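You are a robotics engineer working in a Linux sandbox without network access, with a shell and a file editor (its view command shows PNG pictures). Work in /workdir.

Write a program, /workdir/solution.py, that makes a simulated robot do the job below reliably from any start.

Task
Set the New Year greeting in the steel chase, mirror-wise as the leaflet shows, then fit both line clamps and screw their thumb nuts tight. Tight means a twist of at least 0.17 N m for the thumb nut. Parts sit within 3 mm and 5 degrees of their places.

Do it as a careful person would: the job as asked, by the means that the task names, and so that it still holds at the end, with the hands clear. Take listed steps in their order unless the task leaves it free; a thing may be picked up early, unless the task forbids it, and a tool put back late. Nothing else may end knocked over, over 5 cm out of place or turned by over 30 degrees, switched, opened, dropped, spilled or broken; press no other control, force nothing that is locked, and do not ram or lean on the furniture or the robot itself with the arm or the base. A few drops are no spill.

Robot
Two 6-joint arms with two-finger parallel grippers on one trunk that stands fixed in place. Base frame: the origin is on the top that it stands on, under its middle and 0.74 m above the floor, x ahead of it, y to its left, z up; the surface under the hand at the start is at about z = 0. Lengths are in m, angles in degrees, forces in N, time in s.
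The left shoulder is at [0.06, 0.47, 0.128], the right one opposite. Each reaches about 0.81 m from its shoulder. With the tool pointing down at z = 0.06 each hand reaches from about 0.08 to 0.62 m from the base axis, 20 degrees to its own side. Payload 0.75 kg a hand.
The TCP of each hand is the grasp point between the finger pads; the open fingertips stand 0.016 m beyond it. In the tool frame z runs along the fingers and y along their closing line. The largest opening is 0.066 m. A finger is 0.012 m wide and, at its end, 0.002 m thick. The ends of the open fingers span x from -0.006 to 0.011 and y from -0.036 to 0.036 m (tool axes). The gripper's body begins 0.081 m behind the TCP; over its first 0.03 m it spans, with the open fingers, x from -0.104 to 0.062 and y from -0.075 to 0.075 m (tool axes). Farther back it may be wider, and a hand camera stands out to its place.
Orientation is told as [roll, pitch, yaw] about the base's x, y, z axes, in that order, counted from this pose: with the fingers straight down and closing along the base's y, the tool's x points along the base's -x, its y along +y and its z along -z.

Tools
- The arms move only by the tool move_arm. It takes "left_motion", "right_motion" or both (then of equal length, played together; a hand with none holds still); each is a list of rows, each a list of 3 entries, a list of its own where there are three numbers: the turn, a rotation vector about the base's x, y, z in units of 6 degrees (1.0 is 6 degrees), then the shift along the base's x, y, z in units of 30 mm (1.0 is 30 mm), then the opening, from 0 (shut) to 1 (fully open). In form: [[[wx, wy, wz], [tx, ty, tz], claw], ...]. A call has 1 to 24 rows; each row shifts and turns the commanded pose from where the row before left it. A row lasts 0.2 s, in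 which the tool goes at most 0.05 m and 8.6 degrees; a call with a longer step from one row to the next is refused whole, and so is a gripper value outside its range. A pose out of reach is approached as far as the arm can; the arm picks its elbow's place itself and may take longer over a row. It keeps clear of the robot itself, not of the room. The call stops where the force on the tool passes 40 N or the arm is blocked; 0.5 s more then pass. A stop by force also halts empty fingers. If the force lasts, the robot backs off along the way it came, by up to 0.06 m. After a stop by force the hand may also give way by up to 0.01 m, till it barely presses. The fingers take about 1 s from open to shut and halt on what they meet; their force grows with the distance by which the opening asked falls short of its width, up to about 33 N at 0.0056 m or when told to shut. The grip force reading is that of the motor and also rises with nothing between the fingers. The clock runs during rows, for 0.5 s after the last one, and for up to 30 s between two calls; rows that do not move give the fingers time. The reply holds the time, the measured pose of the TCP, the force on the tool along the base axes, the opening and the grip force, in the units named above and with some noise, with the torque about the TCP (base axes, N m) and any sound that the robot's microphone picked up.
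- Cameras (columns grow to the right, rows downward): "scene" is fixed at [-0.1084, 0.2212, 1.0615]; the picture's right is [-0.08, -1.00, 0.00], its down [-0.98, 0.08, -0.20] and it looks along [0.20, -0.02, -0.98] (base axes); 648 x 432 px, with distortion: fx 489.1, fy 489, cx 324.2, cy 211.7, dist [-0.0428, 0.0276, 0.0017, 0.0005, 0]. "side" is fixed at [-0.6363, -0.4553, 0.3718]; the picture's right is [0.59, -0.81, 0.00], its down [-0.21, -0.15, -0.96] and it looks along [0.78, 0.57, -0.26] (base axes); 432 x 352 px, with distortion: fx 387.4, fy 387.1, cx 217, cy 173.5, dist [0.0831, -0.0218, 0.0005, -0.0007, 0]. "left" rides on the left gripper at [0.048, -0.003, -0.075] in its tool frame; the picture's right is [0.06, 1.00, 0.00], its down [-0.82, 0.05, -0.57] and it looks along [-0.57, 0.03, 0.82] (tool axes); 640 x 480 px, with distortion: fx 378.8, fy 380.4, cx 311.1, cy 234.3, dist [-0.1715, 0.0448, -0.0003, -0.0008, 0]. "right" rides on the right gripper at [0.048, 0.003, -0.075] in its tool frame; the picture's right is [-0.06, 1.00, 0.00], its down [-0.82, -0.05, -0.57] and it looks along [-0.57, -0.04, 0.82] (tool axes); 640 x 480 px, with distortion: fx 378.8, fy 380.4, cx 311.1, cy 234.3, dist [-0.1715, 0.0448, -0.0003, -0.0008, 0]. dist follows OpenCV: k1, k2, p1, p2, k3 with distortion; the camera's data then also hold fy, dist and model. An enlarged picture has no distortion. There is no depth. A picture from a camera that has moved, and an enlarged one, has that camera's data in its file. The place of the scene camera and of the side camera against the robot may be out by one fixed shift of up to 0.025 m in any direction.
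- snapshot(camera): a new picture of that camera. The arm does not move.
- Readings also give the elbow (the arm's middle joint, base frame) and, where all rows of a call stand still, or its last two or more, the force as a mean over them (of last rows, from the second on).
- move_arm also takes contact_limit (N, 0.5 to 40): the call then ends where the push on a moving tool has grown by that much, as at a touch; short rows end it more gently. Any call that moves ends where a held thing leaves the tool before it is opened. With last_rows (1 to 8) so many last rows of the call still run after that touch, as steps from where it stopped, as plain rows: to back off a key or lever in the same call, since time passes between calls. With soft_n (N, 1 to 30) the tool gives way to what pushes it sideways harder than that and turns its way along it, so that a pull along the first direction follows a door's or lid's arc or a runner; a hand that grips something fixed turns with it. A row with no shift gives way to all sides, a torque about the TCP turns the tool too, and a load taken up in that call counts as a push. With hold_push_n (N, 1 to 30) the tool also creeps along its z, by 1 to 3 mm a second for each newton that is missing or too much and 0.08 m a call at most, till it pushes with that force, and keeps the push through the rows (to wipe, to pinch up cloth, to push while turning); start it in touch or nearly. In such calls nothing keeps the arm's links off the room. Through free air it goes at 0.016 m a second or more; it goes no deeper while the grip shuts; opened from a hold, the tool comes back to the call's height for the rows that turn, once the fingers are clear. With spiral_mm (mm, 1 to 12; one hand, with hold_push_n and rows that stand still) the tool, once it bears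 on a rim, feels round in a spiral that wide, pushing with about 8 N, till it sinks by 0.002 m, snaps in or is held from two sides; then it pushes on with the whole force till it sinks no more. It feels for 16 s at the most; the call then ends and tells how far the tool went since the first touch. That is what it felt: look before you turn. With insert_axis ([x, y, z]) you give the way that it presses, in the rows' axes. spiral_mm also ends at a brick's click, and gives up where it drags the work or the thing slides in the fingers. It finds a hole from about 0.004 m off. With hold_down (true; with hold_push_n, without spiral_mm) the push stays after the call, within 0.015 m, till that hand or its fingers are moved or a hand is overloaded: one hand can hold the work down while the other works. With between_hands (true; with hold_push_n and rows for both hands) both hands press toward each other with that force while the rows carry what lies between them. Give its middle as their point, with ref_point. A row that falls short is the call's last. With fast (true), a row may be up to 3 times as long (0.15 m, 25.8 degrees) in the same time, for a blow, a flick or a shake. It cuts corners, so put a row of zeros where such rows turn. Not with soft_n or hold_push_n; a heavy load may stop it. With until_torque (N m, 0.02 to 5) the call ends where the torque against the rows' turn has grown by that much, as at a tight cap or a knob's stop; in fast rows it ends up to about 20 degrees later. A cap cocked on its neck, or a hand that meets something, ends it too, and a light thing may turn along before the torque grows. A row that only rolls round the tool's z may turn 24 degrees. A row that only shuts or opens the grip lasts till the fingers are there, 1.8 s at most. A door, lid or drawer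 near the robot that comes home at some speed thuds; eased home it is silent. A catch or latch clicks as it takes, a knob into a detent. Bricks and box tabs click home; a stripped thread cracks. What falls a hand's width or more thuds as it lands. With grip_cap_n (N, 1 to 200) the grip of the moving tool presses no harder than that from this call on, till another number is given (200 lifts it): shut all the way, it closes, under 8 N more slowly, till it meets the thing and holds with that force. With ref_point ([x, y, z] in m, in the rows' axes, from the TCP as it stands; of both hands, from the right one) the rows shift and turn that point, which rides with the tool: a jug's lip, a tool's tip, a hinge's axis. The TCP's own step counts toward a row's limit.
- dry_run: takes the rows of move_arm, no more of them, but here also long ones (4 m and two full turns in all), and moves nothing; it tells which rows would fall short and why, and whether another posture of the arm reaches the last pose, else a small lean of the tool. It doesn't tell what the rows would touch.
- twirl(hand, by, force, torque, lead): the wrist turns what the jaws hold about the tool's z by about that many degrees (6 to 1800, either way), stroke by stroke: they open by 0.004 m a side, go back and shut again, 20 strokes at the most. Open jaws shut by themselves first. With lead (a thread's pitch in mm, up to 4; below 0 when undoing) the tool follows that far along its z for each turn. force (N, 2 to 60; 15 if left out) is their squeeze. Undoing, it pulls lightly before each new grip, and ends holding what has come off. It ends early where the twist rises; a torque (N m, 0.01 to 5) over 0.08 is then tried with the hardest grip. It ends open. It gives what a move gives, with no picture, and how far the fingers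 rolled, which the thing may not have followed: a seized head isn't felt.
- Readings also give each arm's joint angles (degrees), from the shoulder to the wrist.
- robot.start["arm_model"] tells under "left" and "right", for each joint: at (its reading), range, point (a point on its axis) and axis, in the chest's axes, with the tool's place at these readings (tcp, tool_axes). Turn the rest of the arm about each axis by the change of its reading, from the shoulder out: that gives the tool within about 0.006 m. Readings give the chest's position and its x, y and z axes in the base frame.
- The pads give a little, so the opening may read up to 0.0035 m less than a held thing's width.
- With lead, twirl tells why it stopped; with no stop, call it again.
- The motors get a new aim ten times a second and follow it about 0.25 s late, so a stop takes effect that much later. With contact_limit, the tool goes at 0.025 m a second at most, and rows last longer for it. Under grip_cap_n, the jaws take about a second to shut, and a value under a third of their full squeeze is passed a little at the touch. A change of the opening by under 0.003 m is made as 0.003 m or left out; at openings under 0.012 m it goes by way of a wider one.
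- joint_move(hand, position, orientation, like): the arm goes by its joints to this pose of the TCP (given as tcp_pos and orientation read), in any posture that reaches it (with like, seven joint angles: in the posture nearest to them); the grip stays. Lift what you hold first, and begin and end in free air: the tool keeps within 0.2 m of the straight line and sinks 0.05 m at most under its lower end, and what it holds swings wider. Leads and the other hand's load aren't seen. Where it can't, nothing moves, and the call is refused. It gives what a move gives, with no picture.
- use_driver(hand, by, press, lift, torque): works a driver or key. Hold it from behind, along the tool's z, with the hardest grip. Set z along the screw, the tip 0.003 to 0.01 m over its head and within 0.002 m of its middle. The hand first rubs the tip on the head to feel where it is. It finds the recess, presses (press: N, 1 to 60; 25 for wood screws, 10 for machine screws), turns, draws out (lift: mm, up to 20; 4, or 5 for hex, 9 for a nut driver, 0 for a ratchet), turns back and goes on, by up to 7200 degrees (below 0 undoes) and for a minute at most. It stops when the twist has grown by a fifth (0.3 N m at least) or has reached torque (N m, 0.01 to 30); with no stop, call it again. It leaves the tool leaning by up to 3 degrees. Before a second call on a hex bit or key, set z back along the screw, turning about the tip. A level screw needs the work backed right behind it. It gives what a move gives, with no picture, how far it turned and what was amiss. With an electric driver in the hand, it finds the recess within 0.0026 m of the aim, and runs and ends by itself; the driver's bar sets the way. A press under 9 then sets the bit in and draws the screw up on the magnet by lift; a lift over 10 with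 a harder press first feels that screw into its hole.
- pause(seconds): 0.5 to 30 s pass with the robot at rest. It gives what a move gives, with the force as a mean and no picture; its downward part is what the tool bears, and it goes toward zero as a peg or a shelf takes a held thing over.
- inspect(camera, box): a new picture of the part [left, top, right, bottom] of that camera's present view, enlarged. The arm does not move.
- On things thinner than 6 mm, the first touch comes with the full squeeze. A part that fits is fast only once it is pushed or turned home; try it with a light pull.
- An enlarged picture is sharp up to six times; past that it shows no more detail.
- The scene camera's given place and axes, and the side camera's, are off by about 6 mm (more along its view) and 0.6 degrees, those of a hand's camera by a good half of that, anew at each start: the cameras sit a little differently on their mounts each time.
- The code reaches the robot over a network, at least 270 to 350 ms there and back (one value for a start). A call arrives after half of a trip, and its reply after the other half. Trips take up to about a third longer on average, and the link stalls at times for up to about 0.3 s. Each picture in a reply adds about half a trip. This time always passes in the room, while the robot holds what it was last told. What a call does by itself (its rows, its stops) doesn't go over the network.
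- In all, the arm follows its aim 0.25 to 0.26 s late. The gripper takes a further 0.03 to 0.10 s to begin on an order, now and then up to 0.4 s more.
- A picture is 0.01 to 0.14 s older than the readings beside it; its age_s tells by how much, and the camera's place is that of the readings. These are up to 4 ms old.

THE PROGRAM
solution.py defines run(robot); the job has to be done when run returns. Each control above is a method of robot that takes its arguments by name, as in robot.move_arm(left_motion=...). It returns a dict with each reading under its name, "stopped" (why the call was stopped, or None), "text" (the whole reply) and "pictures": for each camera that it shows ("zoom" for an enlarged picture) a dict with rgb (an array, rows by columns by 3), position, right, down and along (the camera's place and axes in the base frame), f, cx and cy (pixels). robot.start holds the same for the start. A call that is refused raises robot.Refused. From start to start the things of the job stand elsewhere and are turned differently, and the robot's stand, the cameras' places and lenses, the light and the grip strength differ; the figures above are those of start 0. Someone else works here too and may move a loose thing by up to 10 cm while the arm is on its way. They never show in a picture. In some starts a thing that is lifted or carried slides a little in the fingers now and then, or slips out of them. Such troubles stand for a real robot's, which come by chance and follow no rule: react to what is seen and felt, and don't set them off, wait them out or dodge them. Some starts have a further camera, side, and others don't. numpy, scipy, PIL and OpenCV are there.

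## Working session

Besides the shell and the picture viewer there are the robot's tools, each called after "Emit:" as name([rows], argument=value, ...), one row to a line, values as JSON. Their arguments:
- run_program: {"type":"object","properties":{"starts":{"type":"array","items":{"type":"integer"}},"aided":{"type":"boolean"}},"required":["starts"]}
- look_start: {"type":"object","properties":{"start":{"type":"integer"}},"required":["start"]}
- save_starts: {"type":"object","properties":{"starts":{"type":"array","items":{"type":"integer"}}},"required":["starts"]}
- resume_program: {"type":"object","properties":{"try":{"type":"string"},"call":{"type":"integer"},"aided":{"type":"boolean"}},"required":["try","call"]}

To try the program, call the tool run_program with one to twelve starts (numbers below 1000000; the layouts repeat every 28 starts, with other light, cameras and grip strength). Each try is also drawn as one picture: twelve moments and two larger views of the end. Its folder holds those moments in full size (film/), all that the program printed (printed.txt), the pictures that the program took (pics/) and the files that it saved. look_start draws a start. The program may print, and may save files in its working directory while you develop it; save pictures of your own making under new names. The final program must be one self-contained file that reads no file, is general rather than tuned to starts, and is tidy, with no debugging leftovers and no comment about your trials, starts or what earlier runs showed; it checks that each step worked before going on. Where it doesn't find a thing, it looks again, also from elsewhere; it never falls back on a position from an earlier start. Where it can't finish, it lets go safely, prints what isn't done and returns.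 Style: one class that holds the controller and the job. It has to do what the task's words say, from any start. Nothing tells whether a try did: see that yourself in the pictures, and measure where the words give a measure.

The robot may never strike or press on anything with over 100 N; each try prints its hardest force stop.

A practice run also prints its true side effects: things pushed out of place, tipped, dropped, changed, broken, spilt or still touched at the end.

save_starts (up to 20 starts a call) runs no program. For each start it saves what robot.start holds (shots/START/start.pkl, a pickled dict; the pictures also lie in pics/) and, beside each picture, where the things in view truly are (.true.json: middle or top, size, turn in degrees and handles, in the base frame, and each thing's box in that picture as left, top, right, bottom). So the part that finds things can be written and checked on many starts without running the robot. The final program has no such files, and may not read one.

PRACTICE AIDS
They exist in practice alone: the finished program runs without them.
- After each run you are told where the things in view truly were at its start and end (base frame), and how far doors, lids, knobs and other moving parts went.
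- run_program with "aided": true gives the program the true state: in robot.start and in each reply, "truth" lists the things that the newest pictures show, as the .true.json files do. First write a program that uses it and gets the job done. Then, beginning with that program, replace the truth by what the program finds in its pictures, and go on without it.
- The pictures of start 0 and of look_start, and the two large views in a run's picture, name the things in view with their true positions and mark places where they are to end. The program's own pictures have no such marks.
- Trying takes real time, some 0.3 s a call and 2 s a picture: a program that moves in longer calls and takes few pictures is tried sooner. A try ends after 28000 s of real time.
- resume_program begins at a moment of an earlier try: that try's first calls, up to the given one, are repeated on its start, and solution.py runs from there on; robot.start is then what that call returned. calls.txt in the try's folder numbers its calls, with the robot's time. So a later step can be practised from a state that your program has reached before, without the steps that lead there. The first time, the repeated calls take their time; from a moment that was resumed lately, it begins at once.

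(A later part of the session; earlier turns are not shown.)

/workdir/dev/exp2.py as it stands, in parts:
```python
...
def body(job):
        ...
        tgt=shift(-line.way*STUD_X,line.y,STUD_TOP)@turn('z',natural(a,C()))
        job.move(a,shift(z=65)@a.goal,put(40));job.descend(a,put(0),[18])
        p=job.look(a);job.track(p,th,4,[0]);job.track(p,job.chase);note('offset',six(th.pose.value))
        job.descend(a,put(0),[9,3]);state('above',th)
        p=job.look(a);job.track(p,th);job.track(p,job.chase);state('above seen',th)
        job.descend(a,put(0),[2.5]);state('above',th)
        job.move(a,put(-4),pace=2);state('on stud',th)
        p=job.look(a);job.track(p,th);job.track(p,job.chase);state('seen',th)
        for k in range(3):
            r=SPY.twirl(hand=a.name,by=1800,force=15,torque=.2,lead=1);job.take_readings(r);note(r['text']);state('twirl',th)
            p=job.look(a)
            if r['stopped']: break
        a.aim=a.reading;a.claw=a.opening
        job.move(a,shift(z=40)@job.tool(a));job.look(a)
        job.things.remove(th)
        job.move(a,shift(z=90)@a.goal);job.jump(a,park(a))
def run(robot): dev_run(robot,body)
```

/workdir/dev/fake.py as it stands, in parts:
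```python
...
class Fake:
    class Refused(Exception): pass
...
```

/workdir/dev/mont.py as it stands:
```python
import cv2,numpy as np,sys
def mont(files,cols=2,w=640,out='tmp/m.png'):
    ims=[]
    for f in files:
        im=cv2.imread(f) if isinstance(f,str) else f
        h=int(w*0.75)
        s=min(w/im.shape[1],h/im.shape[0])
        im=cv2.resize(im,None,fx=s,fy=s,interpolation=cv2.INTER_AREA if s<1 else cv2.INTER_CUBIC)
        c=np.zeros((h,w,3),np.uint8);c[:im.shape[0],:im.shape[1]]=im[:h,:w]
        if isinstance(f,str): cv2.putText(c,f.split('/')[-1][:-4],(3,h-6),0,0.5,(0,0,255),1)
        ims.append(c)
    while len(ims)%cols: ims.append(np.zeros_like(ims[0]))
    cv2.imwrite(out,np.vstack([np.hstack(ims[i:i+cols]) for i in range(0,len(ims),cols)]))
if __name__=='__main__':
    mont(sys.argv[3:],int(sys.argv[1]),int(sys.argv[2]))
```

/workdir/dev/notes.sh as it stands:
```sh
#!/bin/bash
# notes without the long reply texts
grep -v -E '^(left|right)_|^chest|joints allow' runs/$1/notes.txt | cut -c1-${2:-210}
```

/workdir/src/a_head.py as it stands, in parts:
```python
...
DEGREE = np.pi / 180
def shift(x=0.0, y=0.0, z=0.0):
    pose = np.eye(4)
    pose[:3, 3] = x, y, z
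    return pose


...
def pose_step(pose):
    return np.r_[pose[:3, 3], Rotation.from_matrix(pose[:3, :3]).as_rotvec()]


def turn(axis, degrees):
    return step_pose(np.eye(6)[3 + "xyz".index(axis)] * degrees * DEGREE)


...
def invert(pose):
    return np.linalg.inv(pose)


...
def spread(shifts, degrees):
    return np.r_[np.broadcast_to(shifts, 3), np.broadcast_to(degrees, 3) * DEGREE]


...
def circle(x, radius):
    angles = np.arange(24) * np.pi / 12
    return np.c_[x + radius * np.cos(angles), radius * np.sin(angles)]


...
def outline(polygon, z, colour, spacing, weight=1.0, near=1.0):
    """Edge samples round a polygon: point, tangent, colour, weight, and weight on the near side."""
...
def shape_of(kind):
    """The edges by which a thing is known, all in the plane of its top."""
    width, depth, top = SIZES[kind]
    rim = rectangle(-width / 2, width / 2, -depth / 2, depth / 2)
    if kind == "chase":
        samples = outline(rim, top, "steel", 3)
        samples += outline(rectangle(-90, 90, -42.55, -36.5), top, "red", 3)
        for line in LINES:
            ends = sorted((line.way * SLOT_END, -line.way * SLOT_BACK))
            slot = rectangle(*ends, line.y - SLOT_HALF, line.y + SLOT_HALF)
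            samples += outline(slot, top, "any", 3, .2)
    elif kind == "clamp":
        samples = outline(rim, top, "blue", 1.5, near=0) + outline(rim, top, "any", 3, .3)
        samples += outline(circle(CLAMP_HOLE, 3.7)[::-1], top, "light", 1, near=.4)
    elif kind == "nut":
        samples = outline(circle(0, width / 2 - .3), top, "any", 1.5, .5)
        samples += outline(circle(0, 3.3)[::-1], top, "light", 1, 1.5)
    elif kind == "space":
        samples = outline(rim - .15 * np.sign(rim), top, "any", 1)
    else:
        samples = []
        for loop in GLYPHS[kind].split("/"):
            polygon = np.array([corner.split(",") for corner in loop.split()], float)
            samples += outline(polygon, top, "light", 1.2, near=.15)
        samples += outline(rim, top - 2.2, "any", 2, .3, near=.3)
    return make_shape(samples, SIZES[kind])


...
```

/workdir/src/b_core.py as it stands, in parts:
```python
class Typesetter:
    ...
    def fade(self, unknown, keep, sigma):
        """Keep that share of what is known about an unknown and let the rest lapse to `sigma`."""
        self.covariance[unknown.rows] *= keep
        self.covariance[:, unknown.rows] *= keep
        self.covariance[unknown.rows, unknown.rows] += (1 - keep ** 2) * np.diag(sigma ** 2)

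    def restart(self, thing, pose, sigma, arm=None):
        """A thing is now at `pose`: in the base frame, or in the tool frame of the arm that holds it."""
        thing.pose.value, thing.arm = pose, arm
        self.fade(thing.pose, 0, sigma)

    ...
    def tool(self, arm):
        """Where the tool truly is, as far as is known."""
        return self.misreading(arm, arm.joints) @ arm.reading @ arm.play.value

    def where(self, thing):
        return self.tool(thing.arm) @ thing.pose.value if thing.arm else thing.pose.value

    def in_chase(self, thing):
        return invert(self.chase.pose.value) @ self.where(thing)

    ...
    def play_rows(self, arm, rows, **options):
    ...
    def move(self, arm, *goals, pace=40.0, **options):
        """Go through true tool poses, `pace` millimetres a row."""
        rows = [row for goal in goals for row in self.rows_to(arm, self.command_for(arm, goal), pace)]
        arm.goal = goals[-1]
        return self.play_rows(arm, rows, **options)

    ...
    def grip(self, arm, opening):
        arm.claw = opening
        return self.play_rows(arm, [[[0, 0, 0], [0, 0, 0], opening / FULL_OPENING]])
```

```bash
cd /workdir && python dev/mont.py 3 520 runs/010_start20/pics/{055,073,077,080,083,088}_left.png runs/010_start20/pics/{135,148,151,154,157,159}_right.png; dev/notes.sh 010_start0 | tail -n +61 | grep -v 'track chase  OK' | cut -c1-170
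```

```text
[79 253s] chase [ 194.44   20.49   -0.03   -0.03    0.01 -101.31]
[88 263s] {0: [np.float64(164.35424110261516), np.float64(177.99808739138666)], 180: [np.float64(15.219837740753443), np.float64(1.975631967350358)]}
[91 266s]   track clamp  OK share 0.97 shown 0.85 surp 0.7 [ 0.22 -0.74  0.41  0.   -0.1  -0.22]
[94 270s] at grip [ -2.5   0.   20.3 180.   -0.    0. ] [  -1.93    0.42   19.69 -179.82   -0.12   -0.1 ]
[95 270s]   track clamp  OK share 0.91 shown 0.84 surp 2.4 [ 0.24 -0.64 -0.53  0.15 -0.07 -0.04]
[96 273s] gripped 17.3 33.3
[97 275s] STOP move_arm stopped in row 5 (right hand): the held thing left the tool; the commanded pose is now the measured one
[99 277s]   track clamp held FAIL share 0.05 shown 0.16 surp 1.3 [ 1.75 -0.04 -0.32  0.08  1.   -0.01]
[99 277s] offset [ -2.92   0.    19.56 179.91   0.47   0.15]
[101 280s] above pose [ 73.7  -22.69  32.38  -0.12  -0.36   0.04] err [-0.12 -0.36  0.04] [-0.12 -1.64  0.4 ] F [ 9.69 -0.    0.3 ] op 0.0 25.9
[102 280s]   track clamp held FAIL share 0.05 shown 0.12 surp 0.1 [-0.03  0.01  0.03 -0.01 -0.04  0.02]
[102 280s] above seen pose [ 72.85 -22.66  32.46  -0.19  -0.23   0.03] err [-0.19 -0.24  0.16] [-0.95 -0.97  0.5 ] F [ 9.69 -0.02  0.3 ] op 0.0 25.9
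[103 282s] above pose [ 71.03 -22.82  32.37  -0.2    0.17   0.01] err [-0.2   0.17  0.01] [-2.63 -1.74  0.86] F [ 1.8  -0.36  1.5 ] op 0.0 25.8
[104 283s] on stud pose [ 70.9  -19.55  24.88  -0.18   0.77  -0.16] err [-0.18  0.77 -0.16] [-2.54  1.5   2.84] F [-2.27 -0.35  3.6 ] op 0.0 25.5
[105 283s]   track clamp held FAIL share 0.05 shown 0.12 surp 0.2 [-0.16 -0.03  0.08  0.04 -0.14 -0.02]
[105 283s] seen pose [ 71.78 -19.46  24.74  -0.17   0.71  -0.15] err [-0.17  0.72 -0.08] [-1.73  2.05  2.67] F [-2.28 -0.35  3.6 ] op 0.0 25.5
[106 286s] down pose [ 69.46 -19.43  14.44  -0.14   0.81  -0.1 ] err [-0.14  0.81 -0.1 ] [-3.97  1.62  3.9 ] F [-2.39  0.24  4.1 ] op 0.0 25.3
[107 286s]   track clamp held FAIL share 0.02 shown 0.12 surp 0.2 [-0.17 -0.01  0.07  0.02 -0.14 -0.01]
[107 286s] seen pose [ 69.47 -19.34  14.42  -0.19   0.74  -0.12] err [-0.19  0.74 -0.14] [-3.95  1.61  3.88] F [-2.39  0.24  4.1 ] op 0.0 25.3
[112 291s]   track clamp  FAIL share 0.09 shown 0.85 surp 3.2 [ 3.28 -4.53  0.19  0.31  0.17 -0.59]
[112 291s] PLACED clamp [ 73.73 -20.98   8.    -0.     0.     0.01] chase [ 195.02   20.36   -0.03   -0.03    0.02 -101.13]
[116 296s]   track nut  OK share 1.00 shown 1.00 surp 0.6 [ 0.93  1.84  0.22 -0.   -0.   -0.  ]
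[119 301s] at grip [ -0.    0.   16.8   0.  180.    0. ] [ -0.26  -0.06  15.3    0.17 179.96   0.2 ]
[120 301s]   track nut  OK share 0.96 shown 1.00 surp 0.4 [-0.06  0.11 -0.1  -0.03 -0.02  0.02]
[121 303s] gripped 23.5 32.8
[124 307s]   track nut held FAIL share 0.13 shown 0.85 surp 1.7 [-2.   -0.14 -1.14  0.17  0.14  0.01]
[124 307s] offset [ -0.3    0.    15.25   0.05 179.95  -0.4 ]
[126 310s] above pose [  85.58  -22.46   31.33   -0.01   -0.13 -179.91] err [-0.08  0.01  0.09] [-0.41 -1.43 -0.67] F [-2.12 -0.12  3.7 ] op 23.5 33.2
[127 310s]   track nut held FAIL share 0.31 shown 0.86 surp 0.5 [-0.13 -0.13  0.01  0.03 -0.11  0.01]
[127 310s] above seen pose [  85.16  -21.9    31.39    0.02   -0.25 -179.91] err [-0.16 -0.02  0.06] [-0.79 -1.05 -0.59] F [-2.12 -0.12  3.7 ] op 23.5 33.2
[128 311s] above pose [  86.3   -21.     29.53    0.17   -0.39 -179.92] err [-0.25 -0.11  0.08] [ 0.27  0.07 -1.97] F [-3.24 -1.15  2.8 ] op 23.5 33.0
[129 313s] on stud pose [  85.24  -20.19   26.58   -0.78    0.08 -179.87] err [0.05 0.5  0.13] [-0.63  0.8   1.58] F [-1.78 -0.76  3.7 ] op 23.5 32.6
[130 313s]   track nut held FAIL share 0.51 shown 0.86 surp 0.3 [-0.11 -0.08 -0.02 -0.03 -0.06  0.  ]
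[130 313s] seen pose [  85.05  -20.59   26.85   -0.87    0.12 -179.83] err [0.08 0.55 0.18] [-0.82  0.51  1.85] F [-1.78 -0.76  3.7 ] op 23.5 32.6
[131 377s] time_s: 377.1
fingers rolled: 392.0
strokes: 7
[131 377s] twirl pose [ 86.78 -20.55  27.14   0.82  -0.29  30.51] err [   0.38    1.08 -149.47] [0.18 0.33 2.13] F [ 3.23 -0.89 -0.  ] op 57.8 0.0
[133 440s] time_s: 440.2
fingers rolled: 414.0
strokes: 6
[133 440s] twirl pose [ 87.24 -20.38  26.63   0.74  -0.18  11.18] err [   0.27    1.08 -168.8 ] [0.62 0.62 1.63] F [-0.73 -0.96 -0.5 ] op 57.1 0.0
[135 503s] time_s: 502.8
fingers rolled: 520.0
strokes: 6
[135 503s] twirl pose [ 86.72 -20.38  27.14   0.74  -0.2   23.9 ] err [   0.28    1.01 -156.09] [0.12 0.55 2.13] F [-5.78  0.89  1.8 ] op 57.8 0.1
[140 510s] left offsets [ 0.63  0.    0.29 -1.79 -0.66  3.25] seat [ 53.08  -2.06 -77.16]
[140 510s] right offsets [-1.47 -0.04  0.04  2.43  0.98  0.99] seat [ 45.75   2.35 -70.99]
```

View /workdir/tmp/m.png

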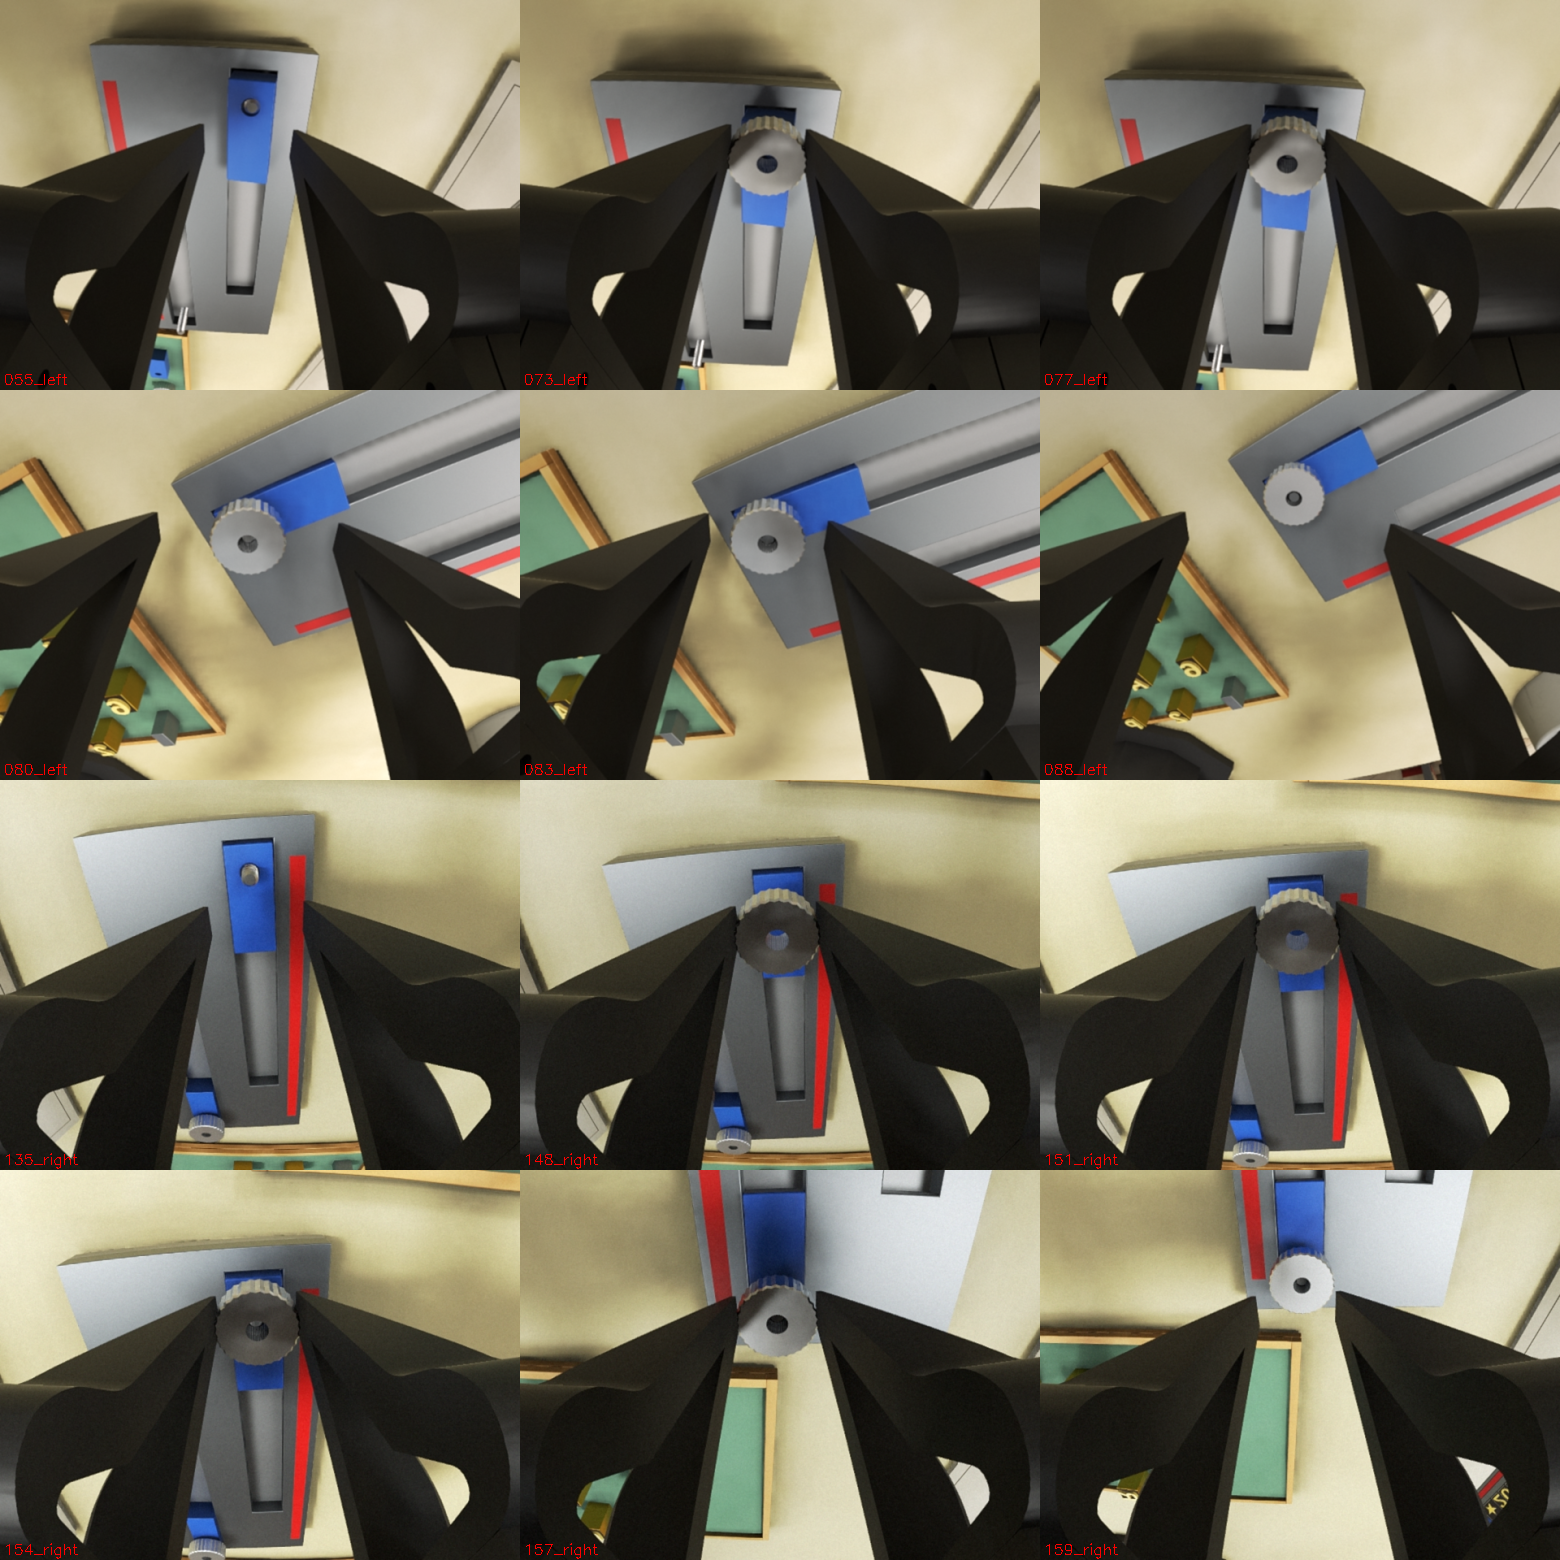

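```bash
cd /workdir && cat runs/010_start20/pics/154_right.json; echo; python - <<'E'
import pickle
s=pickle.load(open('/workdir/shots/20/start.pkl','rb'))
print({k:v for k,v in s['pictures']['right'].items() if k!='rgb'})
import cv2,numpy as np
a=cv2.imread('/workdir/runs/010_start20/pics/000_right.png')[...,::-1]
print(np.abs(a.astype(int)-s['pictures']['right']['rgb']).mean())
L=pickle.load(open('/workdir/runs/010_start20/log.pkl','rb'))['log']
print(L[132]); print(L[131][2]['text'])
E
sed -n 128,136p runs/010_start20/calls.txt
```

```text
{"position": [0.2513, -0.0764, 0.1171], "right": [-0.996, -0.0802, -0.0404], "down": [-0.089, 0.8227, 0.5615], "along": [-0.0117, 0.5629, -0.8264], "f": 378.8, "cx": 311.1, "cy": 234.3, "fy": 380.4, "dist": [-0.1715, 0.0448, -0.0003, -0.0008, 0], "model": "radial", "age_s": 0.043}
{'position': array([ 0.3472, -0.4675,  0.2791]), 'right': array([ 0.0568,  0.9984, -0.002 ]), 'down': array([ 0.8231, -0.0457,  0.5661]), 'along': array([ 0.565 , -0.0339, -0.8243]), 'f': 378.8, 'cx': 311.1, 'cy': 234.3, 'fy': 380.4, 'dist': array([-0.1715,  0.0448, -0.0003, -0.0008,  0.    ]), 'model': 'radial', 'age_s': 0.027}
2.170138888888889e-05
('snapshot', {'camera': 'right'}, {'stopped': None, 'text': 'taken', 'taken': '', 'truth': [{'name': 'steel type chase', 'centre': [0.27, 0.054, 0.015], 'size': [0.21, 0.092, 0.029], 'yaw': -88.0, 'tilt': 0, 'foot_top_z': [0.0, 0.029]}, {'name': 'blank spacer', 'centre': [0.172, -0.105, 0.017], 'size': [0.01, 0.018, 0.019], 'yaw': -91.0, 'tilt': 0, 'foot_top_z': [0.007, 0.026]}, {'name': 'letter h type', 'centre': [0.324, 0.351, 0.019], 'size': [0.017, 0.018, 0.023], 'yaw': -94.0, 'tilt': 0, 'foot_top_z': [0.007, 0.03]}, {'name': 'letter a type', 'centre': [0.22, 0.306, 0.019], 'size': [0.018, 0.018, 0.023],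 'yaw': -94.0, 'tilt': 0, 'foot_top_z': [0.007, 0.03]}, {'name': 'letter p type', 'centre': [0.122, -0.104, 0.019], 'size': [0.014, 0.018, 0.023], 'yaw': -91.0, 'tilt': 0, 'foot_top_z': [0.007, 0.03]}, {'name': 'letter p type', 'centre': [0.174, 0.361, 0.019], 'size': [0.014, 0.018, 0.023], 'yaw': -94.0, 'tilt': 0, 'foot_top_z': [0.007, 0.03]}, {'name': 'letter y type', 'centre': [0.267, 0.251, 0.019], 'size': [0.016, 0.018, 0.023], 'yaw': -94.0, 'tilt': 0, 'foot_top_z': [0.007, 0.03]}, {'name': 'blank spacer', 'centre': [0.167, 0.258, 0.017], 'size': [0.01, 0.018, 0.019], 'yaw': -94.0, 'tilt': 0, 'foot_top_z': [0.007, 0.026]}, {'name': 'line clamp', 'centre': [0.288, 0.127, 0.014], 'size': [0.046, 0.018, 0.012], 'yaw': 92.0, 'tilt': 0, 'foot_top_z': [0.008, 0.02]}, {'name': 'star type', 'centre': [0.121, -0.156, 0.019], 'size': [0.023, 0.018, 0.023], 'yaw': -91.0, 'tilt': 0, 'foot_top_z': [0.007, 0.03]}, {'name': 'figure two type', 'centre': [0.171, -0.157, 0.019], 'size': [0.014, 0.018, 0.023], 'yaw': -91.0, 'tilt': 0, 'foot_top_z': [0.007, 0.03]}, {'name': 'figure nought type', 'centre': [0.07, -0.206, 0.019], 'size': [0.014, 0.018, 0.023], 'yaw': -91.0, 'tilt': 0, 'foot_top_z': [0.007, 0.03]}, {'name': 'figure two type', 'centre': [0.17, 0.309, 0.019], 'size': [0.014, 0.018, 0.023], 'yaw': -94.0, 'tilt': 0, 'foot_top_z': [0.007, 0.03]}, {'name': 'figure seven type', 'centre': [0.073, -0.103, 0.019], 'size': [0.013, 0.018, 0.023], 'yaw': -91.0, 'tilt': 0, 'foot_top_z': [0.007, 0.03]}, {'name': 'star type', 'centre': [0.224, 0.358, 0.019], 'size': [0.023, 0.018, 0.023], 'yaw': -94.0, 'tilt': 0, 'foot_top_z': [0.007, 0.03]}, {'name': 'line clamp', 'centre': [0.252, -0.021, 0.014], 'size': [0.046, 0.018, 0.012], 'yaw': -87.0, 'tilt': 0, 'foot_top_z': [0.008, 0.02]}]})
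time_s: 354.4
left_tcp_pos: [0.3297, 0.4341, 0.1549]
left_orientation: [-2.5, 1.6, 4.5]
left_ft_force: [4.1, 0.8, -0.9]
left_ft_torque: [-0.06, 0.05, -0.03]
left_opening: 0.0659
left_grip_force: 0.1
left_joint angles: [5.6, -13.7, 0.0, 119.0, 2.8, 75.9, 9.4]
left_elbow: [0.0469, 0.4709, 0.4341]
right_tcp_pos: [0.2506, -0.0281, 0.0419]
right_orientation: [-2.3, 1.1, 98.0]
right_ft_force: [1.1, 3.4, 5.0]
right_ft_torque: [-0.25, 0.17, -0.08]
right_opening: 0.024
right_grip_force: 30.8
right_joint angles: [67.7, 30.5, 0.0, 82.1, -2.8, 67.3, -29.3]
right_elbow: [0.1371, -0.282, 0.356]
right joints allow a turn about the tool's z of: [200.0, -140.0]
chest position: [0.0001, 0.0002, 0.1281]
chest axes: [[1.0, 0.0, 0.0], [0.0, 1.0, 0.0], [0.0, 0.0, 1.0]]
128 350.3 s move_arm
129 351.3 s move_arm
130 351.6 s snapshot
131 352.8 s move_arm
132 354.4 s move_arm
133 354.7 s snapshot
134 395.8 s twirl
135 396.1 s snapshot
136 398.0 s move_arm
```

```bash
cd /workdir && cat > dev/tail.py <<'E'

# ======================= dev only
import pickle, json, time, traceback, glob, os
np.set_printoptions(precision=2, suppress=True, linewidth=200)
REPLAY=None
def load_pic(f):
    d=json.load(open(f[:-4]+'.json')); d['rgb']=cv2.imread(f)[...,::-1].copy(); return d
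class Spy:
    def __init__(s, robot):
        s.r=robot; s.start=robot.start; s.Refused=robot.Refused; s.log=[]; s.t=0; s.old=[]
        if REPLAY:
            d='/workdir/runs/'+REPLAY[0]; L=pickle.load(open(d+'/log.pkl','rb'))
            s.old=L['log'][:REPLAY[1]]
            s.start=L.get('start') or pickle.load(open('/workdir/shots/'+d.split('start')[1]+'/start.pkl','rb'))
            if 'truth' not in s.start and 'start' not in L: s.start['truth']=json.load(open('/workdir/shots/'+d.split('start')[1]+'/pics/000_scene.true.json'))['things']
            s.files=L.get('files') or []
            mine=sorted(glob.glob(d+'/pics/*.png'),key=lambda f:int(os.path.basename(f).split('_')[0]))
            if not s.files: s.start['pictures']={os.path.basename(f)[4:-4]:load_pic(f) for f in mine if '/000_' in f}
            s.files=s.files+[f for f in mine if '/000_' not in f]; s.used=[]
        s.last=s.start
    def __getattr__(s, name):
        def call(**kw):
            if len(s.log)<len(s.old):
                n,_,r=s.old[len(s.log)]
                if n!=name: raise SystemExit(f'replay differs at {len(s.log)+1}: {n} / {name}')
                if isinstance(r,tuple): s.log.append((name,kw,r)); raise s.Refused(*r)
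                r=dict(r)
                if name=='snapshot': s.used.append(s.files[len(s.used)]); r['pictures']={kw['camera']:load_pic(s.used[-1])}
            else:
                try: r=getattr(s.r,name)(**kw)
                except s.Refused as e:
                    s.log.append((name,kw,e.args)); note('REFUSED',name,e); raise
            s.t=r.get('time_s',s.t)
            if 'left_opening' in r: s.last=r
            s.log.append((name,kw,{k:v for k,v in r.items() if k not in('pictures',)}))
            if r.get('stopped'): note('STOP',name,r['stopped'])
            odd=[l for l in r.get('text','').split('\n') if not l.startswith(('left_','right_','chest','time_s','taken','stopped')) and 'joints allow' not in l and l]
            if odd: note('TEXT',odd)
            return r
        return call
NOTES=[];SPY=None;FITS=[]
def note(*a):
    NOTES.append(f'[{len(SPY.log) if SPY else 0} {SPY.t if SPY else 0:.0f}s] '+' '.join(str(x) for x in a))
def six(T):
    v=pose_step(T); v[3:]/=DEGREE; return v
class Dev(Typesetter):
    def fit(self, picture, mask, shape, seen, expected, covariance, spans):
        f=super().fit(picture, mask, shape, seen, expected, covariance, spans)
        kind=[k for k,v in self.shapes.items() if v is shape]
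        self.lastfit=f
        FITS.append(dict(call=getattr(picture,'call',0),kind=kind[0] if kind else 'fingers',start=seen,expected=expected,cov=covariance,seen=f.seen,share=f.share,shown=f.shown,surprise=f.surprise,spans=spans,op=picture.arm.opening if picture.arm else 0,mask=cv2.imencode('.png',(mask*255).astype(np.uint8))[1]))
        return f
    def look(self, arm):
        p=super().look(arm); p.call=len(SPY.log); return p
    def track(self, picture, thing, *a, **k):
        g=super().track(picture, thing, *a, **k); f=self.lastfit
        note('  track',thing.kind,'held' if thing.arm else '','OK' if g else 'FAIL',f'share {f.share:.2f} shown {f.shown:.2f} surp {f.surprise:.1f}',f.step/spread(1,1))
        return g
def dev_run(robot, body):
    global SPY
    SPY=Spy(robot); job=None; t0=time.process_time()
    try:
        job=Dev(SPY); body(job)
    except (Exception,SystemExit):
        note(traceback.format_exc()); print(traceback.format_exc()[-600:])
    if job:
        for a in job.arms: note(a.name,'offsets',a.offsets.value/DEGREE,'seat',a.seat.value[:3,3])
    start=dict(SPY.start)
    if not REPLAY: start['pictures']={}
    open('notes.txt','w').write('\n'.join(NOTES)+'\n'); pickle.dump(dict(log=SPY.log,fits=FITS,start=start,files=getattr(SPY,'used',None)),open('log.pkl','wb'))
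    print('cpu',round(time.process_time()-t0))
E
python - <<'E'
s=open('/workdir/dev/exp2.py').read()
s=s.replace("""        for k in range(3):
            r=SPY.twirl""","""        if a.side<0:
            strokes(job,a,th,C,state);return
        for k in range(3):
            r=SPY.twirl""")
s=s.replace("def run(robot)","""REPLAY=('010_start20',133)
def strokes(job,a,th,C,state):
    def roll(deg,per,down=0,**o):
        n=int(np.ceil(abs(deg)/per));ax=a.aim[:3,2]
        rows=[[(ax*deg/n/6).tolist(),(ax*down/n/30).tolist(),a.claw/66]]*n
        a.aim=a.aim@turn('z',deg)@shift(z=down)
        r=job.play_rows(a,rows,**o)
        note('roll',deg,'j',np.degrees(a.joints[5]).round(1),'tool',six(invert(C())@job.tool(a))[:3],'T',r[a.name+'_ft_torque'],'F',r[a.name+'_ft_force'],'op',a.opening)
        return r
    r=roll(180,23,0,until_torque=.15)
    for k in range(9):
        w=job.where(th) if th.arm else None
        job.grip(a,33)
        if th.arm: job.restart(th,C()@shift(86,-21,26.5),spread((.3,.3,3),(1,1,.1)))
        else: job.fade(th.pose,0,spread((.3,.3,3),(1,1,.1)))
        roll(-160,23);p=job.look(a);job.track(p,job.chase,6,range(-4,5,2));job.track(p,th,3);note('NUT',six(job.in_chase(th)),'chase',six(C()))
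        j=np.degrees(a.joints[5]);roll(-160-j,23)
        dz=job.tool(a)[2,3]-16.8-job.where(th)[2,3];note('dz',dz)
        job.play_rows(a,[[[0,0,0],[0,0,-np.clip(dz,-1,2)/30],a.claw/66]]);a.aim=shift(z=-np.clip(dz,-1,2))@a.aim
        job.grip(a,0)
        r=roll(320,23,.9,until_torque=.15)
        if r['stopped']: break
    r=SPY.pause(seconds=1);note(r[a.name+'_ft_torque'])
    job.grip(a,33);job.move(a,shift(z=30)@job.tool(a));p=job.look(a);job.track(p,job.chase,6,range(-4,5,2));job.track(p,th,3);note('NUT',six(job.in_chase(th)),'chase',six(C()))
def run(robot)""")
open('/workdir/dev/exp3.py','w').write(s)
s=open('/workdir/src/a_head.py').read()
s=s.replace('''outline(circle(0, 3.3)[::-1], top, "light", 1, 1.5)''','''outline(circle(0, 3.3), top, "any", 1, 1.5)''')
open('/workdir/src/a_head.py','w').write(s)
E
cat src/a_head.py src/b_core.py dev/tail.py dev/exp3.py > solution.py; python dev/fake.py 20; tail -5 tmp/notes.txt | cut -c1-200
```

```text
 754, in roll
    r=job.play_rows(a,rows,**o)
  File "/workdir/solution.py", line 555, in play_rows
    reply = self.robot.move_arm(**{arm.name + "_motion": rows[first:first + 24]}, **options)
  File "/workdir/solution.py", line 618, in call
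    try: r=getattr(s.r,name)(**kw)
           ~~~~~~~~~~~~~~~~~^^^^^^
  File "/workdir/dev/fake.py", line 13, in move_arm
    assert np.linalg.norm(w)*6<=8.6 and np.linalg.norm(t)*30<=50,(w,t)
           ^^^^^^^^^^^^^^^^^^^^^^^^^^^^^^^^^^^^^^^^^^^^^^^^^^^^^
AssertionError: ([0.2186705616916119, -0.1053752978973848, -3.7421356512080823], [0.0, -0.0, -0.0])

cpu 2
           ^^^^^^^^^^^^^^^^^^^^^^^^^^^^^^^^^^^^^^^^^^^^^^^^^^^^^
AssertionError: ([0.2186705616916119, -0.1053752978973848, -3.7421356512080823], [0.0, -0.0, -0.0])

[133 354s] left offsets [ 0.89  0.23  0.18 -2.94 -0.12 -3.24] seat [ 47.83  -1.02 -74.67]
[133 354s] right offsets [-1.08 -0.21  0.12  2.22  0.5   3.57] seat [ 44.08   1.12 -69.32]
```

Emit:
resume_program(try="010_start20", call=133)

```text
start 20: the program ran to its end; ended at 479 s after 68 calls; force stops 0; side effects: none; picture: runs/011_start20/film.png
truly, at the start (base frame, m): steel type chase middle [0.27, 0.054, 0.015], turned -88.0 degrees; blank spacer middle [0.172, -0.105, 0.017], turned -91.0 degrees; letter h type middle [0.324, 0.351, 0.019], turned -94.0 degrees; letter a type middle [0.22, 0.306, 0.019], turned -94.0 degrees; letter p type middle [0.122, -0.104, 0.019], turned -91.0 degrees; letter p type middle [0.174, 0.361, 0.019], turned -94.0 degrees; letter y type middle [0.267, 0.251, 0.019], turned -94.0 degrees; blank spacer middle [0.167, 0.258, 0.017], turned -94.0 degrees; line clamp middle [0.318, 0.276, 0.013], turned -94.0 degrees; star type middle [0.121, -0.156, 0.019], turned -91.0 degrees; figure two type middle [0.171, -0.157, 0.019], turned -91.0 degrees; figure nought type middle [0.07, -0.206, 0.019], turned -91.0 degrees; figure two type middle [0.17, 0.309, 0.019], turned -94.0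 degrees; figure seven type middle [0.073, -0.103, 0.019], turned -91.0 degrees; star type middle [0.224, 0.358, 0.019], turned -94.0 degrees; line clamp middle [0.222, -0.134, 0.013], turned -91.0 degrees
truly, at the end (base frame, m): steel type chase middle [0.249, 0.03, 0.015], turned -95.0 degrees; blank spacer middle [0.173, -0.106, 0.017], turned -92.0 degrees; letter h type middle [0.324, 0.351, 0.019], turned -94.0 degrees; letter a type middle [0.22, 0.306, 0.019], turned -94.0 degrees; letter p type middle [0.123, -0.104, 0.019], turned -92.0 degrees; letter p type middle [0.174, 0.361, 0.019], turned -94.0 degrees; letter y type middle [0.267, 0.251, 0.019], turned -94.0 degrees; blank spacer middle [0.167, 0.258, 0.017], turned -94.0 degrees; line clamp middle [0.277, 0.101, 0.014], turned 84.0 degrees; star type middle [0.121, -0.156, 0.019], turned -92.0 degrees; figure two type middle [0.171, -0.158, 0.019], turned -92.0 degrees; figure nought type middle [0.069, -0.207, 0.019], turned -92.0 degrees; figure two type middle [0.17, 0.309, 0.019], turned -94.0 degrees; figure seven type middle [0.073, -0.103, 0.019], turned -92.0 degrees; star type middle [0.224, 0.358, 0.019], turned -94.0 degrees; line clamp middle [0.221, -0.042, 0.014], turned -95.0 degrees
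cpu 3
```

```bash
cd /workdir && sed -i 's/assert np.linalg.norm(w)\*6<=8.6/assert np.linalg.norm(w)*6<=24/' dev/fake.py; awk -F'[][ ]' '$2>=133' runs/011_start20/notes.txt | cut -c1-220
```

```text
left_mean force: [-1.33, -0.52, 10.38]
left_joint angles: [54.0, 17.2, 0.0, 104.9, 5.1, 55.9, -30.8]
right_mean force: [8.36, 0.2, 2.08]
right_joint angles: [6.3, -13.4, 0.0, 119.0, -0.2, 76.0, 6.1]
left joints allow a turn about the tool's z of: [140.0, -200.0]
the left tool went since the first touch: [0.0, 0.0028, -0.0126]
chest position: [0.0001, 0.0002, 0.1281]
chest axes: [[1.0, 0.0, 0.0], [0.0, 1.0, 0.0], [0.0, 0.0, 1.0]]
stopped in row 3 (left hand): it sank and bears again, or is held from two sides; the commanded pose is now the measured one
left_mean force: [1.27, -1.77, -0.36]
left_joint angles: [54.7, 16.4, 0.0, 103.7, 2.3, 60.3, -147.5]
right_mean force: [2.66, 0.09, 1.49]
right_joint angles: [6.3, -13.4, 0.0, 119.1, -0.2, 76.0, 6.1]
chest position: [0.0001, 0.0002, 0.1281]
chest axes: [[1.0, 0.0, 0.0], [0.0, 1.0, 0.0], [0.0, 0.0, 1.0]]
fingers rolled: 439.0
left_mean force: [-1.01, 1.0, -0.28]
left_joint angles: [54.8, 16.4, 0.0, 103.9, 2.1, 59.9, -144.7]
right_mean force: [2.69, 0.23, 1.41]
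right_joint angles: [6.3, -13.4, 0.0, 119.1, -0.2, 76.0, 6.1]
chest position: [0.0001, 0.0002, 0.1281]
chest axes: [[1.0, 0.0, 0.0], [0.0, 1.0, 0.0], [0.0, 0.0, 1.0]]
fingers rolled: 480.0
left_mean force: [1.72, -2.69, 0.7]
left_joint angles: [54.8, 16.4, 0.0, 104.1, 2.1, 59.7, -152.4]
right_mean force: [2.48, 0.1, 1.21]
right_joint angles: [6.3, -13.4, 0.0, 119.1, -0.2, 76.0, 6.1]
chest position: [0.0001, 0.0002, 0.1281]
chest axes: [[1.0, 0.0, 0.0], [0.0, 1.0, 0.0], [0.0, 0.0, 1.0]]
fingers rolled: 730.0
[133 354s]   track nut held OK share 0.89 shown 0.87 surp 1.0 [-0.03  0.    0.08  0.01  0.09 -0.  ]
[133 354s]   track chase  OK share 0.96 shown 0.58 surp 1.3 [-0.01  0.03  0.05  0.03  0.02 -0.06]
[133 354s] seen pose [  85.91  -21.51   26.61   -0.37   -0.08 -179.74] err [-0.03  0.32  0.25] [-0.01 -0.53  1.53] F [-3.35  1.25  5.  ] op 24.0 30.8
[134 359s] roll 180 j 151.6 tool [ 85.65 -22.48  40.24] T [0.3, 0.15, 0.09] F [-0.8, -7.4, -0.3] op 24.0
[136 363s] roll -160 j -8.5 tool [ 85.25 -25.1   34.11] T [0.11, -0.07, 0.01] F [1.2, 4.3, 0.5] op 32.9
[137 363s]   track chase  OK share 0.94 shown 0.34 surp 4.2 [ 0.61  0.47  0.33  0.08 -0.02 -0.68]
[137 363s]   track nut  OK share 0.85 shown 0.93 surp 0.8 [-0.41 -0.18 -1.37  0.08 -0.18 -0.02]
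[137 363s] NUT [ 85.63 -21.11  25.14   0.06  -0.18   0.02] chase [269.72  55.16   0.    -0.02  -0.01 -87.52]
[138 366s] roll -151.5 j -159.1 tool [ 87.7  -23.57  38.98] T [0.13, 0.04, -0.04] F [-2.9, -10.5, -0.3] op 32.9
[138 366s] dz -2.9558839944134405
[141 372s] roll 320 j 160.1 tool [ 88.43 -22.53  37.05] T [0.29, 0.21, 0.06] F [-4.0, -10.6, -1.3] op 23.5
[143 375s] roll -160 j 0.2 tool [ 84.74 -23.13  34.93] T [0.12, -0.12, 0.01] F [1.1, 5.5, 0.8] op 33.5
[144 375s]   track chase  OK share 0.92 shown 0.29 surp 2.6 [ 0.24  0.06  0.19 -0.03  0.06 -0.4 ]
[144 375s]   track nut  OK share 0.93 shown 0.97 surp 0.5 [ 0.04  0.11 -1.   -0.13 -0.09  0.  ]
[144 375s] NUT [ 85.66 -20.98  24.14  -0.06  -0.27   0.05] chase [269.69  55.15   0.01  -0.02  -0.02 -87.55]
[145 378s] roll -160.2 j -159.4 tool [ 87.75 -23.61  38.  ] T [0.25, -0.03, 0.0] F [-2.3, -8.3, -0.1] op 33.5
[145 378s] dz -2.939640086011206
[148 385s] roll 320 j 159.8 tool [ 88.21 -22.39  37.16] T [0.32, 0.21, 0.08] F [-2.7, -11.8, 0.2] op 23.8
[150 388s] roll -160 j -0.1 tool [ 85.31 -23.28  34.91] T [0.27, -0.16, 0.07] F [2.1, 3.4, 0.8] op 32.7
[151 388s]   track chase  OK share 0.92 shown 0.28 surp 3.0 [ 0.35  0.08  0.35 -0.01  0.09 -0.45]
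[151 388s]   track nut  OK share 0.81 shown 0.97 surp 0.3 [ 0.03 -0.04 -0.94  0.01  0.09 -0.  ]
[151 388s] NUT [ 85.69 -21.    23.2   -0.05  -0.18   0.07] chase [269.72  55.15   0.01  -0.02  -0.02 -87.57]
[152 391s] roll -159.9 j -159.0 tool [ 87.72 -24.02  37.75] T [0.16, 0.01, 0.0] F [-3.3, -9.8, -0.4] op 32.7
[152 391s] dz -2.250906957180611
[155 398s] roll 320 j 160.0 tool [ 88.9  -22.34  36.52] T [0.28, 0.23, 0.08] F [-4.1, -12.0, -0.8] op 23.5
[157 401s] roll -160 j -0.4 tool [ 85.14 -22.34  34.96] T [0.26, -0.14, 0.04] F [0.5, 2.0, -0.5] op 33.5
[158 401s]   track chase  OK share 0.92 shown 0.28 surp 1.6 [-0.36  0.29  0.67  0.06  0.21 -0.03]
[158 401s]   track nut  OK share 0.80 shown 1.00 surp 0.3 [ 0.04 -0.01 -0.82  0.03 -0.11 -0.  ]
[158 401s] NUT [ 85.72 -21.01  22.38  -0.03  -0.29   0.06] chase [269.71  55.16   0.01  -0.02  -0.02 -87.56]
[159 404s] roll -159.6 j -159.1 tool [ 86.94 -23.33  37.42] T [0.14, 0.0, 0.0] F [-2.9, -8.1, -0.2] op 33.5
[159 404s] dz -1.7624849919594752
[162 410s] roll 320 j 160.5 tool [ 87.67 -22.4   36.06] T [0.38, 0.14, 0.1] F [-2.0, -9.5, -0.1] op 23.5
[164 413s] roll -160 j 0.6 tool [ 85.47 -21.77  34.63] T [0.3, -0.18, 0.06] F [1.9, 3.1, 0.0] op 33.5
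[165 413s]   track chase  OK share 0.92 shown 0.28 surp 2.0 [ 0.35  0.14  0.17  0.03  0.02 -0.29]
[165 413s]   track nut  OK share 0.90 shown 1.00 surp 0.3 [ 0.05 -0.01 -0.78 -0.   -0.05 -0.  ]
[165 413s] NUT [ 85.77 -21.02  21.6   -0.03  -0.34   0.06] chase [269.72  55.18   0.01  -0.02  -0.02 -87.57]
[166 416s] roll -160.6 j -159.2 tool [ 87.6  -23.49  37.01] T [0.15, -0.05, 0.03] F [-3.8, -9.2, 0.2] op 33.5
[166 416s] dz -1.3907111353337847
[169 423s] roll 320 j 160.6 tool [ 88.   -22.39  35.87] T [0.41, 0.03, 0.03] F [-2.2, -10.7, -0.3] op 24.0
[171 427s] roll -160 j 1.5 tool [ 83.55 -17.83  32.2 ] T [-0.32, 0.03, -0.4] F [8.7, 17.0, 0.0] op 32.9
[172 427s]   track chase  FAIL share 0.02 shown 0.26 surp 2.1 [ 0.02 -1.01 -0.69 -0.05 -0.06  0.08]
[172 427s]   track nut  FAIL share 0.07 shown 0.94 surp 1.8 [-0.43 -0.8  -2.88  0.15 -0.15  0.01]
[172 427s] NUT [ 85.77 -21.02  21.6   -0.03  -0.34   0.06] chase [269.72  55.18   0.01  -0.02  -0.02 -87.57]
[173 430s] roll -161.5 j -160.8 tool [ 88.05 -23.71  37.03] T [0.35, -0.06, -0.01] F [-4.7, -11.8, -0.6] op 32.9
[173 430s] dz -1.372050514780799
[176 436s] roll 320 j 158.6 tool [ 87.31 -23.    36.78] T [0.3, -0.11, 0.04] F [-4.2, -11.8, -0.6] op 0.0
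[178 440s] roll -160 j -1.4 tool [ 84.92 -20.59  31.83] T [0.27, -0.13, -0.04] F [4.1, 8.0, 1.3] op 32.7
[179 440s]   track chase  FAIL share 0.04 shown 0.28 surp 0.7 [-0.08  0.18  0.37  0.02  0.05 -0.04]
[179 440s]   track nut  FAIL share 0.09 shown 1.00 surp 1.7 [-0.26 -0.76 -3.48  0.13 -0.01  0.01]
[179 440s] NUT [ 85.77 -21.02  21.6   -0.03  -0.34   0.06] chase [269.72  55.18   0.01  -0.02  -0.02 -87.57]
[180 442s] roll -158.6 j -159.0 tool [ 87.67 -23.77  36.11] T [0.3, -0.04, -0.02] F [-4.0, -11.4, 0.1] op 32.9
[180 442s] dz -2.2877332338307745
[183 448s] roll 320 j 160.0 tool [ 87.77 -23.43  35.79] T [0.26, -0.15, 0.03] F [-4.3, -12.1, -0.3] op 0.0
[185 452s] roll -160 j 0.1 tool [ 84.97 -20.7   31.35] T [-0.02, 0.01, -0.02] F [5.9, 9.5, 2.0] op 32.7
[186 452s]   track chase  FAIL share 0.02 shown 0.28 surp 0.6 [-0.02  0.26  0.2   0.01  0.03 -0.03]
[186 452s]   track nut  FAIL share 0.07 shown 1.00 surp 1.6 [ 0.17 -0.33 -4.51  0.08  0.02  0.  ]
[186 452s] NUT [ 85.77 -21.02  21.6   -0.03  -0.34   0.06] chase [269.72  55.18   0.01  -0.02  -0.02 -87.57]
[187 455s] roll -160.1 j -159.5 tool [ 87.06 -23.18  35.53] T [-0.25, 0.15, -0.04] F [0.3, 2.0, 2.3] op 32.9
[187 455s] dz -2.873251445660042
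[190 461s] roll 320 j 160.3 tool [ 87.76 -23.9   35.6 ] T [0.28, -0.1, 0.04] F [-3.2, -11.2, -1.1] op 0.0
[192 465s] roll -160 j 0.1 tool [ 85.39 -20.64  31.12] T [-0.1, 0.09, -0.04] F [4.3, 9.1, 2.0] op 32.7
[193 465s]   track chase  FAIL share 0.03 shown 0.27 surp 0.9 [-0.01  0.49  0.07  0.02  0.01 -0.01]
[193 465s]   track nut  FAIL share 0.09 shown 1.00 surp 1.5 [-0.09 -0.54 -3.84  0.12 -0.01  0.01]
[193 465s] NUT [ 85.77 -21.02  21.6   -0.03  -0.34   0.06] chase [269.72  55.18   0.01  -0.02  -0.02 -87.57]
[194 468s] roll -160.1 j -159.4 tool [ 87.55 -23.04  35.45] T [-0.04, 0.05, -0.06] F [-2.6, -6.5, 1.8] op 32.9
[194 468s] dz -2.9521770982524878
[197 474s] roll 320 j 159.9 tool [ 88.   -23.38  35.18] T [0.33, -0.11, 0.02] F [-4.7, -11.4, 0.1] op 0.0
[198 476s] [0.29, -0.08, 0.04]
[201 478s]   track chase  FAIL share 0.03 shown 0.17 surp 0.4 [-0.   -0.21  0.03 -0.02  0.    0.  ]
[201 478s]   track nut  FAIL share 0.14 shown 1.00 surp 4.2 [-0.02 -2.61 -0.89  0.77 -0.03  0.08]
[201 478s] NUT [ 85.77 -21.02  21.6   -0.03  -0.34   0.06] chase [269.72  55.18   0.01  -0.02  -0.02 -87.57]
[201 478s] left offsets [ 0.9   0.27  0.13 -2.94 -0.13 -3.3 ] seat [ 47.82  -1.02 -74.68]
[201 478s] right offsets [-1.06 -0.13  0.02  2.09  0.62  3.4 ] seat [ 44.14   0.96 -69.28]
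```

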